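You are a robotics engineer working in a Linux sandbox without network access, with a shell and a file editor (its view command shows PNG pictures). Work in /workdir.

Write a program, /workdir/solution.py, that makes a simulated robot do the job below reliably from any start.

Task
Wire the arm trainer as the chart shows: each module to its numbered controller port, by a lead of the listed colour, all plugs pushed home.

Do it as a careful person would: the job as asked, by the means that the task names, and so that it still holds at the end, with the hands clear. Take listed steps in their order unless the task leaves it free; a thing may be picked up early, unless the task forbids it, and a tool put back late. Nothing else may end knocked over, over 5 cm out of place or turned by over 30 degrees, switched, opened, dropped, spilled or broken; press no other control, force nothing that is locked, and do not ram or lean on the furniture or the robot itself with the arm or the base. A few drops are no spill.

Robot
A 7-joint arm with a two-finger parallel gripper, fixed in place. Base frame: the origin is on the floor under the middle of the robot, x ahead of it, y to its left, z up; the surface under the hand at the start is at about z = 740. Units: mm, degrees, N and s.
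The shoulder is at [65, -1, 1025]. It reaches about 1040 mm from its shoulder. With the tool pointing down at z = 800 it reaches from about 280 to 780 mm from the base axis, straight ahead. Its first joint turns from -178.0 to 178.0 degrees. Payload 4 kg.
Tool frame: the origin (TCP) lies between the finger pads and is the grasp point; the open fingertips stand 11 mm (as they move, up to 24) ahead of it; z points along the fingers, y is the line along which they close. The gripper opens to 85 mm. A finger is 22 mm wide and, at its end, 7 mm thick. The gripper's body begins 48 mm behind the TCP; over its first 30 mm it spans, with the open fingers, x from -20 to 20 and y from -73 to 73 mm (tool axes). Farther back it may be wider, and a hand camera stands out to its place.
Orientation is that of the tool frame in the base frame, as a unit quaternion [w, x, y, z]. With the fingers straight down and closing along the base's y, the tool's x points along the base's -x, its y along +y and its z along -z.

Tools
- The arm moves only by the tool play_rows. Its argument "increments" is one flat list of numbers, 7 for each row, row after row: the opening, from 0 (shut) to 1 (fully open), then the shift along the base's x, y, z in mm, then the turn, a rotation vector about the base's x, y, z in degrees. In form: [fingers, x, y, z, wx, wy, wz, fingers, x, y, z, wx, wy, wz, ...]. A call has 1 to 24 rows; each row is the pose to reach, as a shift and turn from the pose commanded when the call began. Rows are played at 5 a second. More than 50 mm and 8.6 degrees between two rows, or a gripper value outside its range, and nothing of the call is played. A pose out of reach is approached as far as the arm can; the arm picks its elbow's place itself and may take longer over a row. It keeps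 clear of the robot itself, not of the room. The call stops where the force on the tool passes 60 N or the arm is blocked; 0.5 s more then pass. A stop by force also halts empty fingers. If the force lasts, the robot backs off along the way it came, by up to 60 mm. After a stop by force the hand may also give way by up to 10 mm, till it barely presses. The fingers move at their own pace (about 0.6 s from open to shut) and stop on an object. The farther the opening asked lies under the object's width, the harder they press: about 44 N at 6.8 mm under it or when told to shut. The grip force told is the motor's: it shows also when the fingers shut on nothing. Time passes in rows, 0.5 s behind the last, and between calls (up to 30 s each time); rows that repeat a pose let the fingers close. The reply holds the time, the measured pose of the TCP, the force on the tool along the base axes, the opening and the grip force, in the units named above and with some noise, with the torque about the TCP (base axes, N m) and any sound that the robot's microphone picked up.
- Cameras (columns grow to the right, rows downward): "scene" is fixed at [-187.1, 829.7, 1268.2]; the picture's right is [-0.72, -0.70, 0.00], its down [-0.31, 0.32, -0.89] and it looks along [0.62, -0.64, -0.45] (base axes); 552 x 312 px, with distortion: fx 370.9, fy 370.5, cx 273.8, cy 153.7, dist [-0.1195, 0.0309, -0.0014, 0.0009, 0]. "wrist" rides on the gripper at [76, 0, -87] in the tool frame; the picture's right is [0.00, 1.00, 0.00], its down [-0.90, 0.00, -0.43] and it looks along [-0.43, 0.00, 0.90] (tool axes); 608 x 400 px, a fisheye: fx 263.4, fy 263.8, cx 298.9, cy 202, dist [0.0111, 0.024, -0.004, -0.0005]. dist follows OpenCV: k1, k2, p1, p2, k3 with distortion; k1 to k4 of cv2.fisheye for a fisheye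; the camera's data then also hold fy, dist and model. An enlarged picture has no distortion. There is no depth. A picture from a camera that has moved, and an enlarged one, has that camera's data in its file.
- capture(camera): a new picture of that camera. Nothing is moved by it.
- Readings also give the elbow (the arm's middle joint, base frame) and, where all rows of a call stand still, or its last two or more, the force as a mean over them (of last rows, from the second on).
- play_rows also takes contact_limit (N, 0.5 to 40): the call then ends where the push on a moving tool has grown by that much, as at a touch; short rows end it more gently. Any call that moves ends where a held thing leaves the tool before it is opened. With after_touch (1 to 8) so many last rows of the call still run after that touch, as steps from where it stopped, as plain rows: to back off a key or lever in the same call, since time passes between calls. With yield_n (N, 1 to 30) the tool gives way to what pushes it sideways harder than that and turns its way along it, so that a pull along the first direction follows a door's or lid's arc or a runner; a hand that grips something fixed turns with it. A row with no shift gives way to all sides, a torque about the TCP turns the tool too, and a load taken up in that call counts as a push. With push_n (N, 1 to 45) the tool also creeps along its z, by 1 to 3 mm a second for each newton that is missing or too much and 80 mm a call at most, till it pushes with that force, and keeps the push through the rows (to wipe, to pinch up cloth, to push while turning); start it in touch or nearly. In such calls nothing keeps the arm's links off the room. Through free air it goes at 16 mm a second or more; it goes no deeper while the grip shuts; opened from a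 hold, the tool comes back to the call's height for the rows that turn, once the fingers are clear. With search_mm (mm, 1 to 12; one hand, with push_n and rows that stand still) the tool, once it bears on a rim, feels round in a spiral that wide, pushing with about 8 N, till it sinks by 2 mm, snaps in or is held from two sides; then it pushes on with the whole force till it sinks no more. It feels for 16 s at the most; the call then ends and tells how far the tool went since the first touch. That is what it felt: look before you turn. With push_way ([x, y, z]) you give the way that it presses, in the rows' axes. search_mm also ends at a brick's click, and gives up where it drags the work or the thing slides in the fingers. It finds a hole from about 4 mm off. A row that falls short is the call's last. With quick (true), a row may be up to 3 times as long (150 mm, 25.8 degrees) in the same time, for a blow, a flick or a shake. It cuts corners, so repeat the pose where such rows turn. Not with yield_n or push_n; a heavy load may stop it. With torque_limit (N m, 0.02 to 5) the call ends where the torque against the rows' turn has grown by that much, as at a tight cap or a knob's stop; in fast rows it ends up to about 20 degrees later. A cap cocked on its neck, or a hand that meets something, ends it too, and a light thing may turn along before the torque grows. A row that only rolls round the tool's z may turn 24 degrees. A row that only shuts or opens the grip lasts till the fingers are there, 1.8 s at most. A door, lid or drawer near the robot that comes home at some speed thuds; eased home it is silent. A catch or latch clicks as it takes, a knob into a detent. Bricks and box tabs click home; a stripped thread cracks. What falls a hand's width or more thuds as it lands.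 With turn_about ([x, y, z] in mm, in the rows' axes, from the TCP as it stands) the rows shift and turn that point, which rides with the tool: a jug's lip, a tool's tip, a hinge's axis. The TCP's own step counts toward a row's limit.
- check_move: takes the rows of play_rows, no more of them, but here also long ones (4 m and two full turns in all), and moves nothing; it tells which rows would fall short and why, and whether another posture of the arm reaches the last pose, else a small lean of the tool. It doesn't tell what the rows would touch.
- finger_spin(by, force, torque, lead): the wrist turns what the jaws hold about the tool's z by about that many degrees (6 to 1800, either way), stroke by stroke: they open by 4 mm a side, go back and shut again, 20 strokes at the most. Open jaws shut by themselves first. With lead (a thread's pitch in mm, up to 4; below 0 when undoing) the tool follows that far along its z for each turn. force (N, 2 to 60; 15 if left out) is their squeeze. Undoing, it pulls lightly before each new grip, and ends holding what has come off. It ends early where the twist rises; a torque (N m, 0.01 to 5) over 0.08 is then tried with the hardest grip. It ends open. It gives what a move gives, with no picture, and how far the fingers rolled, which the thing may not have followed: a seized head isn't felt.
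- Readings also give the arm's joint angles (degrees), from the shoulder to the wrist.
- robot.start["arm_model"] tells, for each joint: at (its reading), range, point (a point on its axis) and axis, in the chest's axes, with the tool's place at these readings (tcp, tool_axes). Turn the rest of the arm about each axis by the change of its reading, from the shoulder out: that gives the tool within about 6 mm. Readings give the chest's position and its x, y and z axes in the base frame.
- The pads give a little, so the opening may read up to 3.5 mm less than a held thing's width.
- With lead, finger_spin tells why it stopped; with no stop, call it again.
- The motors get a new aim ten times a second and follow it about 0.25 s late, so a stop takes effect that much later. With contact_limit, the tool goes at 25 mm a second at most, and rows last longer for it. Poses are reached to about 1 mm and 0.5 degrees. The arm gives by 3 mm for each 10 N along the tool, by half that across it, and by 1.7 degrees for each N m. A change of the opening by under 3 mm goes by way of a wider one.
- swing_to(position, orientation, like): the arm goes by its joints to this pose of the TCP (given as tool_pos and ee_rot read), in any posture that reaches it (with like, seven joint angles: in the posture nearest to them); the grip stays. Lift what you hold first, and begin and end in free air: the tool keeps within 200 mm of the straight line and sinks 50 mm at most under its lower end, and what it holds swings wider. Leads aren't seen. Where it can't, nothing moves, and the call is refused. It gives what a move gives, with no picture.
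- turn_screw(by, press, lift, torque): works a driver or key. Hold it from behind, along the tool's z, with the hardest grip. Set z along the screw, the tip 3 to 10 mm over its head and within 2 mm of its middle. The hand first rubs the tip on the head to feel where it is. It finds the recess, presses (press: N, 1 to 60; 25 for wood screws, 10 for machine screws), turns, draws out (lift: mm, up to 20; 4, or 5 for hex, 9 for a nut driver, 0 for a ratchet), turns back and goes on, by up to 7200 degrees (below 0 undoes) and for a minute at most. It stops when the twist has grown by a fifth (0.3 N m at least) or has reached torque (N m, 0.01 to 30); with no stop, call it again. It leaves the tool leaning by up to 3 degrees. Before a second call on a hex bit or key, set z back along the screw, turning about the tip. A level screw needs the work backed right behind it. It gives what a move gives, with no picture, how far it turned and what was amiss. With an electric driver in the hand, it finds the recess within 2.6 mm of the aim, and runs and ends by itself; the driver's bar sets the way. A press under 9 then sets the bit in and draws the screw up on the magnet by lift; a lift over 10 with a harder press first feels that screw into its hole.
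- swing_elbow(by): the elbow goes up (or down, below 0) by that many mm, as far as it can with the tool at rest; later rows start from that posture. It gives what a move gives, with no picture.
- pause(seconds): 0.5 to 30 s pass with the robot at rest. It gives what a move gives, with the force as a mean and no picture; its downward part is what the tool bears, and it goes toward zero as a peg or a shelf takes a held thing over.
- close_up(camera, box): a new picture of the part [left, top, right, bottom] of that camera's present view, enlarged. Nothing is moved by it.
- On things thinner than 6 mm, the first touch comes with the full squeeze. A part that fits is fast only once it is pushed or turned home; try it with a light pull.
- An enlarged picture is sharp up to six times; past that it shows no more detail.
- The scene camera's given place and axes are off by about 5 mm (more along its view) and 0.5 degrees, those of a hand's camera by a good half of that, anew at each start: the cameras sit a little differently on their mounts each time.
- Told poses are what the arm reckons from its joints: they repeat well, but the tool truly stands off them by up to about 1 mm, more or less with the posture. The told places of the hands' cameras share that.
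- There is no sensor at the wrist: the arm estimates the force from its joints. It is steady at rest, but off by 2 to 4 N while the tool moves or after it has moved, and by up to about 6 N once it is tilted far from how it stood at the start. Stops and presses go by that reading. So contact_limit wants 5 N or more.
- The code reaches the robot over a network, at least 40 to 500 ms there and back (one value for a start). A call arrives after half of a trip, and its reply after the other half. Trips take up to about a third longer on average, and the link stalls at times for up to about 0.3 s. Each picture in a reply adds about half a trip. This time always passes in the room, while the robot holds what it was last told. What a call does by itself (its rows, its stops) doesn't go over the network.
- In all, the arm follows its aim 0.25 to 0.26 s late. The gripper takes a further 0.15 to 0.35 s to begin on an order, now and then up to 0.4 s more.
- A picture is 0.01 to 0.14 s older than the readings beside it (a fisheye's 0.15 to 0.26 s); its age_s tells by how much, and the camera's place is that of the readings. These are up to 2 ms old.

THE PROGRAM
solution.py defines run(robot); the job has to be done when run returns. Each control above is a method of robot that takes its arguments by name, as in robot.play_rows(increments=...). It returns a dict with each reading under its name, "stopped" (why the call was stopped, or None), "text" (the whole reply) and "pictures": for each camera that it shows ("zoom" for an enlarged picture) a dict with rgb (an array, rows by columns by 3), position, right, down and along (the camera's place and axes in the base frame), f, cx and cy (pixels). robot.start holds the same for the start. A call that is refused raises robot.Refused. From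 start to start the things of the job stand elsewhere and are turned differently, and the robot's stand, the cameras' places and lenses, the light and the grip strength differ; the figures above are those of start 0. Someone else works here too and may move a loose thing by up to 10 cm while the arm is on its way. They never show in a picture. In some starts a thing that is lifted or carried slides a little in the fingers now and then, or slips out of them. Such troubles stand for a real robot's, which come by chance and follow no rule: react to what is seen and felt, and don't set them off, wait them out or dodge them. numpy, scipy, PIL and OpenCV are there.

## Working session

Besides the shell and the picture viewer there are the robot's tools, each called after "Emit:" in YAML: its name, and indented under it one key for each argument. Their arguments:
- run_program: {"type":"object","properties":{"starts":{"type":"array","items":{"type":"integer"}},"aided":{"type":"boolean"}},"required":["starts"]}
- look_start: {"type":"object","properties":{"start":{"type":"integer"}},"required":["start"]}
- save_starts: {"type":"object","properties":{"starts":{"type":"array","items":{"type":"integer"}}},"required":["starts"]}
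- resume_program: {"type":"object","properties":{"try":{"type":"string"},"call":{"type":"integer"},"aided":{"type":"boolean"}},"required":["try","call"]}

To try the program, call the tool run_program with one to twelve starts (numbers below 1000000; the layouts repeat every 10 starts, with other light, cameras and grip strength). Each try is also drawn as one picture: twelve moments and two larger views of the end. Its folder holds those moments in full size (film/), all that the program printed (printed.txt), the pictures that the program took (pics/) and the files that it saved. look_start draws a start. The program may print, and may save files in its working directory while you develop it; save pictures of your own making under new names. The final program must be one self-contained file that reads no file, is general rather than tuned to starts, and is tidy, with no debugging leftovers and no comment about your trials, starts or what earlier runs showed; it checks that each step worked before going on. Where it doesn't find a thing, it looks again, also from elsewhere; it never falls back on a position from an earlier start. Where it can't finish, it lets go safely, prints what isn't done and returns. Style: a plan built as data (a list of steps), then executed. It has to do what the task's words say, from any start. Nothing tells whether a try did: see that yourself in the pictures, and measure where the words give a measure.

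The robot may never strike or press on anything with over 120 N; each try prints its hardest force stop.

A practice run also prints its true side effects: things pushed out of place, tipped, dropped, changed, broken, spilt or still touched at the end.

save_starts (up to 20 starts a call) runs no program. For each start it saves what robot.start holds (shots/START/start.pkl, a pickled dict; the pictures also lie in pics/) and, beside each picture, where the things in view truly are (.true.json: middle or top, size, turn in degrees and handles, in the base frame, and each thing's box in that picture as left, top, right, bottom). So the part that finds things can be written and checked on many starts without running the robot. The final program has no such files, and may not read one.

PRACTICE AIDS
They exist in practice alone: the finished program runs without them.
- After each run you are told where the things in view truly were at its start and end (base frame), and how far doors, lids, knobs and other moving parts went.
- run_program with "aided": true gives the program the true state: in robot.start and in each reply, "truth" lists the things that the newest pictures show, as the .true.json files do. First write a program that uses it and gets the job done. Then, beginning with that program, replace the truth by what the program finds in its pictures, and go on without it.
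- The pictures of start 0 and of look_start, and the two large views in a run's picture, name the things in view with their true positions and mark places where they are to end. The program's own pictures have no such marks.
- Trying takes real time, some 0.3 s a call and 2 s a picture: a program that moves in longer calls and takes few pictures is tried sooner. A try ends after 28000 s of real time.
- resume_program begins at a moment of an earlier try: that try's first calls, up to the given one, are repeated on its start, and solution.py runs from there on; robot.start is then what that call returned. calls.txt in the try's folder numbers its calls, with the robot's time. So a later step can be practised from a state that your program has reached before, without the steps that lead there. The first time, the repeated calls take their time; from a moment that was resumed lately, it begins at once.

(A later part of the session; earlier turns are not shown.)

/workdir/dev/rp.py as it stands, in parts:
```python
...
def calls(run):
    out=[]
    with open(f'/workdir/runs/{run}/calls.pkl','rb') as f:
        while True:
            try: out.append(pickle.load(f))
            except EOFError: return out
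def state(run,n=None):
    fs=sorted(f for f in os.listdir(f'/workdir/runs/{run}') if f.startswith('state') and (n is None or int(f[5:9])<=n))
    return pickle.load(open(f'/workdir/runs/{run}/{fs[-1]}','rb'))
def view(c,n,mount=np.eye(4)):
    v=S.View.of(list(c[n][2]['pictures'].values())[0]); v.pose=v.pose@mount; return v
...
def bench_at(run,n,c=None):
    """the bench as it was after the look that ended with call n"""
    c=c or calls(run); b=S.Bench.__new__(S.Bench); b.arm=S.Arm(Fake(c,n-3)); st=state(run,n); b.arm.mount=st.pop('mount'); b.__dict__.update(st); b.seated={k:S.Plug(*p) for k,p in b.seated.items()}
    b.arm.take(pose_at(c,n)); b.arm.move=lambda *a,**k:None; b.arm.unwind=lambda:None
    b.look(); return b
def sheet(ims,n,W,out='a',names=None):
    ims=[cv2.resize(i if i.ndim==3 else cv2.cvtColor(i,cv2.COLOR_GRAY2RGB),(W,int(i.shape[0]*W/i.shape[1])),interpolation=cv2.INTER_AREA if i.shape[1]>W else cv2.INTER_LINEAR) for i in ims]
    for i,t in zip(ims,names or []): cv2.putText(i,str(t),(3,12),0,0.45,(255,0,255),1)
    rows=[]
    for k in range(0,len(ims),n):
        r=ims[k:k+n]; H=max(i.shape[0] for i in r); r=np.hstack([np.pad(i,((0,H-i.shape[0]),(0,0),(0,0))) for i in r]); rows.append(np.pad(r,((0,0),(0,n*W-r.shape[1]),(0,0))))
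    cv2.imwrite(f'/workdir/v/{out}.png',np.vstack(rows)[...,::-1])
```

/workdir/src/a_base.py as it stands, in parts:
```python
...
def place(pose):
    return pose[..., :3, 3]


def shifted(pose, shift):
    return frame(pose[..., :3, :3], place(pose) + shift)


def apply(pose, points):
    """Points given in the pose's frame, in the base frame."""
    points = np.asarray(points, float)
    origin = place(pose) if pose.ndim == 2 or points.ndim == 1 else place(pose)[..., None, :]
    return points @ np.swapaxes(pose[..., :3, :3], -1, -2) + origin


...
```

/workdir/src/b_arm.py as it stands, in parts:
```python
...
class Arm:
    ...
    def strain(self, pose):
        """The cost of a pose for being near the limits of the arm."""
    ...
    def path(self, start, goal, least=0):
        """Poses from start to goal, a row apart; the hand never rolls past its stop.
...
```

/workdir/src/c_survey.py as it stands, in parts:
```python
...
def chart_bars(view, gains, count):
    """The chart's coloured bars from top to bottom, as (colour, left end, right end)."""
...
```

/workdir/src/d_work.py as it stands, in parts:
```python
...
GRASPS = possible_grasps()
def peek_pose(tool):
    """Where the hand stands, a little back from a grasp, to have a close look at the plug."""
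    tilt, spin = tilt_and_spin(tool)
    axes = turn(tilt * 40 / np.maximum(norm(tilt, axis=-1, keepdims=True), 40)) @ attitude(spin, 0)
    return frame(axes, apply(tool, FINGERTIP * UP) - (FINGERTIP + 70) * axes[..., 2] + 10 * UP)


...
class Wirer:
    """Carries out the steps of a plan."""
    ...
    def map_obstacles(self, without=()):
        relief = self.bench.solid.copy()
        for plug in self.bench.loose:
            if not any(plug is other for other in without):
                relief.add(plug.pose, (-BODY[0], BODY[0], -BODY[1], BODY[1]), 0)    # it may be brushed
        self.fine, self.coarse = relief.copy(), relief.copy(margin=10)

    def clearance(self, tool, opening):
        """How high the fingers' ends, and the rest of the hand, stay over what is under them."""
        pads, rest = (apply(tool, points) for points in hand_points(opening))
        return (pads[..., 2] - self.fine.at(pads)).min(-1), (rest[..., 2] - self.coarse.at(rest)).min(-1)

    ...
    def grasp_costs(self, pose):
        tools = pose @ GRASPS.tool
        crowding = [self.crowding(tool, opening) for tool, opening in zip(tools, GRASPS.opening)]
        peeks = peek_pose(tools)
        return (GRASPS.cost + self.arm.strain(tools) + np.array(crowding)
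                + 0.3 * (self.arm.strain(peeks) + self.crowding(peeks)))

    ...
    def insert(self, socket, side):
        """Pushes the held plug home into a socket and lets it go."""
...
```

View /workdir/v/a.png

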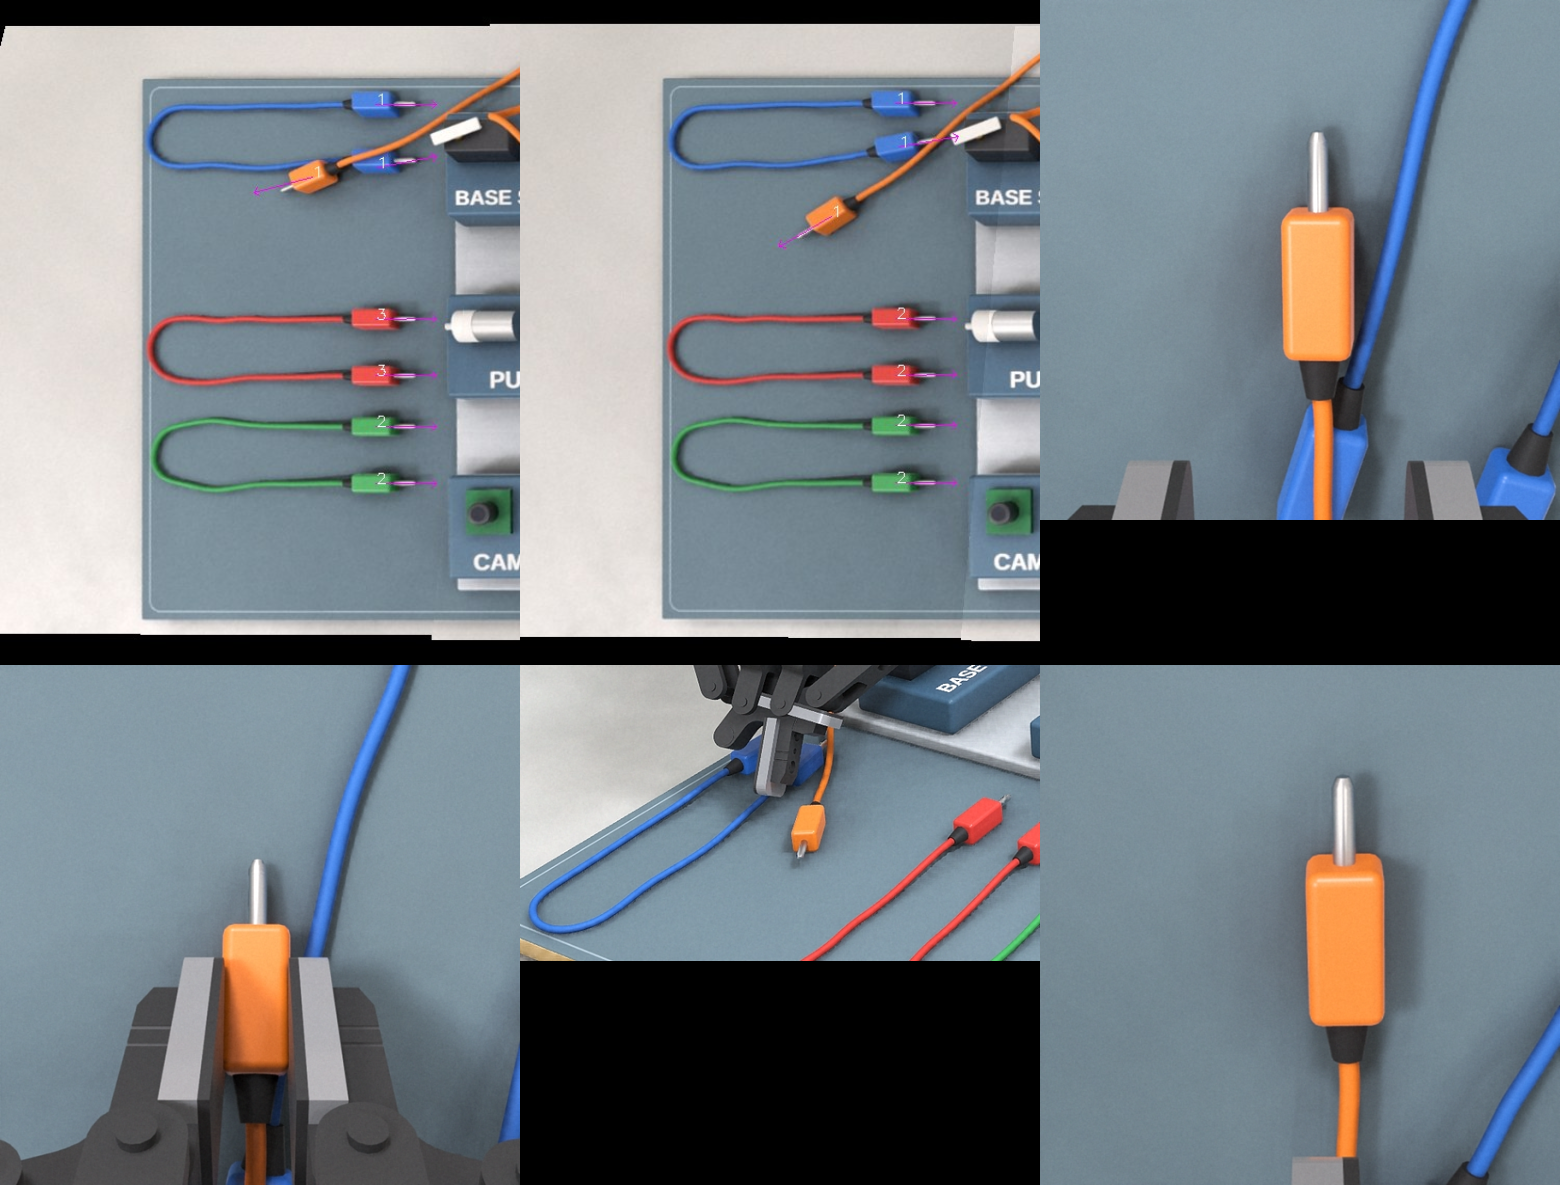

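```bash
cd /workdir; awk -F'[][]' '$2>=112 && $2<=142' runs/012_start24/log.txt | grep "play_rows\|swing_to" | sed 's/F \[[^]]*\]//; s/real [0-9]*//' | cut -c1-130; cat > dev/lays.py <<'E'
import re,sys,glob,numpy as np
np.set_printoptions(precision=0,suppress=True,linewidth=200)
for f in sorted(glob.glob(f'/workdir/runs/{sys.argv[1]}/log.txt')):
    lay=None;out=[]
    for l in open(f):
        m=re.match(r'\[(\d+)\] lay at (\[.*?\]) head (\S+)',l)
        if m: lay=(m[1],np.array(eval(m[2])),float(m[3])); ok=False
        if '] home' in l: ok=True
        if 'TROUBLE' in l or 'STEP' in l: lay=None
        m=re.match(r'\[(\d+)\] pick \w+ (\[.*?\]) head (\S+) grasp (\d+).*pitch (\S+)',l)
        if m and lay and ok:
            d=np.array(eval(m[2]))-lay[1]; a=np.radians(lay[2])
            out.append(f"{lay[0]}:{lay[1][:2]}h{lay[2]:.0f} d({d[0]*np.cos(a)+d[1]*np.sin(a):.0f},{-d[0]*np.sin(a)+d[1]*np.cos(a):.0f},{d[2]:.0f}) dh{(float(m[3])-lay[2]+180)%360-180:.0f} g{m[4]}"); lay=None
    print(f[-18:-8],' | '.join(out))
E
python dev/lays.py '012*'
```

```text
[112]   .. play_rows 2 t 211.40  p [642.2, 250.6, 811.2]  o 24.80 q [-17, 58, -38, 99, -56, 11, -64]
[113]   .. play_rows 4 t 213.10  p [626.4, 221.2, 909.2]  o 24.80 q [-15, 41, -28, 100, -52, 26, -77]
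[114]   .. play_rows 23 t 218.70  p [498.6, 83.2, 1066.3]  o 24.80 q [-34, 16, -48, 92, 4, 64, 32]
[118]   .. play_rows 15 t 229.30  p [259.5, 314.2, 841.6]  o 24.80 q [90, 42, 12, 104, 28, 62, -144]
[120]   .. play_rows 4 t 232.20  p [288.9, 284.9, 789.5]  o 24.80 q [94, 57, 16, 102, 32, 63, -151]
[121]   .. play_rows 4 t 234.00  p [288.9, 285.5, 774.1]  o 24.80 q [94, 59, 16, 102, 32, 62, -152]
[122]   .. play_rows 2 t 235.90  p [289.0, 285.3, 774.1]  o 11.90 q [94, 59, 16, 102, 32, 61, -152]
[125]   .. play_rows 3 t 239.20  p [288.2, 285.6, 834.3]  o 11.90 q [95, 51, 17, 103, 32, 67, -148]
[126]   .. play_rows 6 t 241.60  p [311.1, 224.9, 1048.7]  o 11.90 q [95, 6, 15, 119, 46, 72, -121]
[127]   .. play_rows 11 t 244.70  p [309.6, 226.5, 1191.9]  o 11.90 q [94, -2, 12, 98, 44, 94, -103]
[131]   .. play_rows 24 t 252.30  p [435.4, 226.5, 1194.8]  o 11.90 q [102, -14, 62, 92, 8, 64, -4]
[132]   .. play_rows 24 t 258.10  p [559.7, 227.3, 1198.5]  o 11.90 q [138, -58, 80, 73, 13, 68, 54]
[136]   .. play_rows 7 t 262.20  p [560.8, 227.0, 1134.7]  o 11.90 q [136, -62, 83, 82, 16, 62, 56]
[140]   .. play_rows 13 t 267.80  p [623.9, 116.8, 1008.1]  o 11.90 q [132, -77, 88, 73, 23, 70, 71]
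[142]   .. play_rows 16 t 272.40  p [644.1, 141.9, 896.5]  o 11.90 q [175, -75, 89, 70, 97, 112, 47] out of reach, approached as f
12_start21 68:[-10.   3.]h-16 d(-10,-12,6) dh69 g16 | 522:[-10.   1.]h164 d(-8,1,5) dh16 g11 | 979:[-9.  3.]h164 d(-41,-36,7) dh-62 g10 | 1232:[374. 143.]h14 d(-51,-0,8) dh-1 g12 | 1430:[-315.   74.]h179 d(19,10,4) dh-29 g11 | 1732:[-313.   77.]h179 d(18,18,5) dh-37 g11
12_start22 68:[33.  9.]h-2 d(28,-9,3) dh-96 g76 | 194:[16. -5.]h-17 d(-57,26,2) dh-94 g69 | 319:[-52. -21.]h178 d(5,-2,3) dh-58 g15
12_start23 162:[-42.   3.]h165 d(-9,5,-2) dh-48 g15 | 319:[17.  1.]h-15 d(-24,-1,-3) dh-5 g10 | 522:[356. -48.]h-15 d(-77,24,-2) dh14 g67
12_start24 61:[-8.  3.]h-15 d(-15,-2,3) dh67 g15 | 160:[-8.  3.]h165 d(-6,5,0) dh-74 g15 | 309:[366. 140.]h15 d(-62,-4,3) dh-37 g54 | 392:[366. 140.]h15 d(-24,4,2) dh-4 g12 | 454:[-312.   73.]h-180 d(44,-2,0) dh36 g16
12_start25 77:[-9.  3.]h-15 d(-36,20,0) dh-14 g20 | 162:[-10.   3.]h-15 d(-25,40,2) dh-82 g69 | 283:[-9.  2.]h165 d(-1,7,-1) dh19 g11 | 774:[-312.   76.]h179 d(1,-42,0) dh17 g15
12_start26 69:[-9.  3.]h-16 d(-20,0,0) dh-60 g83 | 147:[-9.  3.]h164 d(-12,5,0) dh22 g18 | 453:[-313.   74.]h179 d(40,-1,0) dh37 g16
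12_start27 508:[-11.   2.]h-16 d(6,-16,7) dh84 g15 | 634:[18. -5.]h-16 d(28,4,7) dh-1 g16 | 1945:[-53. -22.]h179 d(25,36,-2) dh-51 g7 | 2084:[-50. -21.]h164 d(-84,-21,6) dh-10 g10
12_start28 
```

```bash
cd /workdir; grep -B9 "TROUBLE a move was stopped" runs/012_start27/log.txt | grep -v "fit near" | cut -c1-170; echo; python - <<'E'
import re
for s in (21,22,23,24,25,26,27):
    prev=None; out=[]; n=0
    for l in open(f'/workdir/runs/012_start{s}/log.txt'):
        if '] pick' in l: prev=None; first=True
        if '] depth' in l or 'SWEEP' in l: prev=None; first=False
        m=re.match(r'\[(\d+)\] held tip (\[.*?\]) angle (\S+) (\S+)',l)
        if m and first:
            cur=(eval(m[2]),float(m[3]))
            if prev: out.append(f"{m[1]}:{cur[0][0]-prev[0][0]:.0f},{cur[0][2]-prev[0][2]:.0f},{cur[1]-prev[1]:.0f}"); first=False
            prev=cur
    print(s,' '.join(out))
E
sed -n '/^def shortfall/,/^def /p;/^def attitude/,/^def /p;/^def tilt_and_spin/,/^def /p;/^def colour_masks/,/^def /p;/^def tints/,/^def /p' src/a_base.py | grep -v '^$'; sed -n 34,41p src/a_base.py
```

```text
[246]   .. play_rows 2 t 329.50 real 759 p [584.5, 242.1, 837.5] F [-0.9, -0.5, -0.9] o 12.60 q [30, 64, 52, 67, -71, 97, -36]
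[247] held tip [8.98, -0.03, 47.36] angle 34.93 0.88
[248]    TRUE [4.34, 0.88, -6.0] tilt 2 est 0.44 force 39.40
[248] ring 11 [-77.0, 21.0, 0.0] [[-3.21, -0.34, -0.7]]
[249]   .. play_rows 3 t 331.80 real 767 p [582.9, 244.0, 828.3] F [-1.3, -0.9, 2.3] o 12.60 q [30, 65, 51, 67, -71, 97, -35]
[250]   .. play_rows 10 t 333.40 real 771 p [582.9, 243.6, 828.3] F [-1.4, -0.9, 1.3] o 12.60 q [30, 65, 51, 66, -71, 97, -35] stopped in row 5: the force on the tool cha
[250] depth -4.75 offset (0, 0) off [0.08, -0.44, 4.75]
[251]   .. play_rows 2 t 334.80 real 775 p [584.4, 242.5, 837.4] F [-0.5, -1.7, 0.1] o 0.00 q [30, 64, 51, 67, -70, 97, -36] stopped in row 2: the held thing left the too
[251] TROUBLE a move was stopped: stopped in row 2: the held thing left the tool; the commanded pose is now the measured one

21 85:1,0,0 131:3,0,4 200:1,1,4 354:1,-0,1 429:-6,6,-9 540:0,0,0 602:2,-0,6 645:1,1,0 709:1,1,0 905:1,1,0 997:0,1,-0 1077:1,1,-0 1176:-7,-5,-5 1249:1,1,0 1293:2,1,1 1353:1,0,2 1410:1,-1,3 1447:1,1,0 1491:-1,3,-1 1668:1,0,1 1749:2,1,6 1795:1,1,0
22 86:1,1,1 174:1,0,0 247:1,-0,4 299:5,-2,9 337:2,1,0 416:1,1,0
23 179:2,-1,4 214:1,0,0 336:1,1,0 372:1,1,0 539:1,1,0
24 78:1,0,0 100:1,1,0 177:1,0,0 200:0,-0,0 229:-3,3,-6 326:1,0,0 409:-0,-0,-0 435:2,0,0 471:1,1,0 505:-0,-0,0
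25 94:1,-0,0 142:2,-0,5 227:0,-0,0 300:0,1,2 340:1,1,0 376:1,-0,0 500:2,-1,5 537:1,1,0 664:1,-0,3 791:1,-0,0
26 86:0,0,0 122:0,-0,0 165:0,-0,0 194:1,1,0 470:0,1,-0 492:1,0,0
27 77:0,0,0 155:1,2,-0 232:1,1,-0 283:1,2,2 366:0,-0,-0 450:1,1,-0 525:1,3,5 568:0,0,-0 695:6,-4,7 718:1,1,0 796:1,1,0 873:1,1,0 956:0,1,-0 1026:1,1,0 1073:2,0,2 1185:1,-0,0 1261:1,1,0 1360:0,1,-0 1437:-0,-0,0 1634:1,1,-0 1733:1,1,0 1810:1,1,0 1886:1,1,0 1923:2,1,3 1963:2,2,3 2025:0,0,0 2148:-0,1,5
def attitude(side, lean):
    """Tool axes with the camera toward the bearing `side` and the fingers leaning that way."""
    return euler("ZYX", side, -np.asarray(lean), 180)
def tilt_and_spin(pose):
def tilt_and_spin(pose):
    """A tool's orientation as its tilt from straight down (a rotation vector) and its camera's bearing."""
    along = pose[..., :3, 2]
    axis = np.cross(-UP, along)
    size = norm(axis, axis=-1, keepdims=True) + 1e-12
    tilt = axis / size * np.degrees(np.arctan2(size, -along[..., 2:]))
    return tilt, bearing((turn(-tilt) @ pose[..., :3, :3])[..., 0])
def shortfall(value, least, ample):
def shortfall(value, least, ample):
    """The cost of a margin: 0 where it is ample, 10 at the least that will do, unfit below that."""
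    return 10 * np.clip((ample - value) / (ample - least), 0, None) + UNFIT * (value < least)
# ---------------------------------------------------------------------------- pictures
def pick_out(image, pixels):
def tints(rgb, gains, slack=0):
    """For each colour of lead, how strongly the pixels have it; over 1 is beyond doubt."""
    balanced = cv2.GaussianBlur(rgb.astype(np.float32) * gains.astype(np.float32), (0, 0), 0.6)
    hue, _, value = cv2.split(cv2.cvtColor(balanced, cv2.COLOR_RGB2HSV))
    return {name: ((hue - low + slack) % 360 < high - low + 2 * slack)
            * np.clip((balanced[..., strong] - balanced[..., weak]) / least / (np.minimum(value, glare) + 25), 0, 2)
            for name, (low, high, strong, weak, least, glare) in COLOURS.items()}
def colour_masks(rgb, gains):
def colour_masks(rgb, gains):
    return {name: (tint > 1).astype(np.uint8) for name, tint in tints(rgb, gains).items()}
def morph(mask, operation, radius):
# Range of hue; strong and weak channel; their least contrast; brightness from which glare sets in.
COLOURS = {"red": (-12, 12, 0, 2, 0.34, 170),
           "orange": (12, 39, 0, 2, 0.39, 170),
           "yellow": (39, 70, 0, 2, 0.33, 170),
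           "green": (105, 160, 1, 2, 0.20, 190),
           "blue": (205, 236, 2, 1, 0.22, 255)}

# The trainer: boxes as (left, right, near, far), heights above the mat.
```

```bash
cd /workdir; cat > dev/t.py <<'E'
import sys,re,glob; sys.path.insert(0,'/workdir/dev')
from rp import *
c=calls('012_start28'); st=state('012_start28',22); v=view(c,23,st['mount'])
bars=S.chart_bars(v,st['gains'],10)
for b in bars: print(b)
c=calls('012_start23'); b=bench_at('012_start23',20,c)
w=S.Wirer(b.arm,b,[])
print('shoulder',S.apply(inv(b.deck),b.arm.shoulder),b.arm.upper,b.arm.fore,b.arm.hand)
for p in b.loose:
    if p.colour=='orange' and S.apply(inv(b.deck),S.place(p.pose))[0]>0:
        w.map_obstacles([p])
        for dz in (0,-4):
            pose=S.shifted(p.pose,[0,0,dz]); k=w.grasp_costs(pose); t=pose@S.GRASPS.tool; i=k.argmin()
            print(S.apply(inv(b.deck),S.place(pose)),i,k[i],b.arm.strain(t[i]),w.clearance(t[i],S.GRASPS.opening[i]),b.arm.strain(S.peek_pose(t)[i]))
E
python dev/t.py; grep -m3 "fit near" runs/012_start23/log.txt
```

```text
('orange', array([164. , 267.8]), array([357.1, 261.7]))
('green', array([169.75, 295.88]), array([355.29, 289.86]))
('orange', array([172.9, 322.3]), array([355.18, 315.91]))
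('yellow', array([176.89, 347.56]), array([354.89, 341.  ]))
('yellow', array([180.89, 371.56]), array([354.11, 364.44]))
('red', array([184.71, 394.14]), array([353.  , 387.25]))
('blue', array([188., 416.]), array([352.29, 408.86]))
('green', array([279., 439.]), array([350.2, 429.4]))
('blue', array([194.71, 456.14]), array([350.83, 448.83]))
('red', array([197.83, 475.33]), array([350., 468.]))
shoulder [-246.54 -516.45  244.8 ] 420.77161263564346 314.4498211161837 309.50006462034867
[271.87 160.41 -24.  ] 103 71.57024888073622 0.0 (np.float64(1.0), np.float64(6.821651566969308)) 0.0
[271.87 160.41 -28.  ] 103 191.92739173787908 0.0 (np.float64(-3.0), np.float64(2.821651566969308)) 0.0
[271.83 122.89 -24.  ] 99 57.11310602359335 0.0 (np.float64(1.0), np.float64(6.821651566969308)) 0.0
[271.83 122.89 -28.  ] 99 177.47024888073622 0.0 (np.float64(-3.0), np.float64(2.821651566969308)) 0.0
[33] fit near [-4.46, -3.19, 0.0] [0.0, 0.0, 0.53] 1.04 far [-5.35, -3.47, -3.53] [0.97, 0.07, 0.23] 1.18
[41] fit near [-5.15, -4.07, 0.0] [0.0, 0.0, 0.64] 0.96 far [-6.57, -4.51, -5.19] [1.5, 0.24, 0.11] 1.18
[49] fit near [-2.25, -2.16, 0.0] [0.0, 0.0, -0.46] 0.93 far [-3.88, -2.63, -6.1] [1.0, 0.04, -0.78] 1.17
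```

```bash
cd /workdir; cat > dev/t.py <<'E'
import sys,re,glob; sys.path.insert(0,'/workdir/dev')
from rp import *
ims=[];names=[]
for s,k in ((22,5),(23,5),(24,2),(25,6),(21,4)):
    run=f'012_start{s}'; c=calls(run)
    ns=[int(m[1]) for l in open(f'/workdir/runs/{run}/log.txt') if (m:=re.match(r'\[(\d+)\] SWEEP',l))][:k]
    for n in ns:
        while not(c[n][0]=='close_up' and c[n][1]['camera']=='wrist'): n-=1
        r=view(c,n).rgb; ims.append(r[:int(len(r)*0.7)]); names.append(f'{s}:{n}')
sheet(ims,8,200,names=names)
E
python dev/t.py
```

```text
(no output)
```

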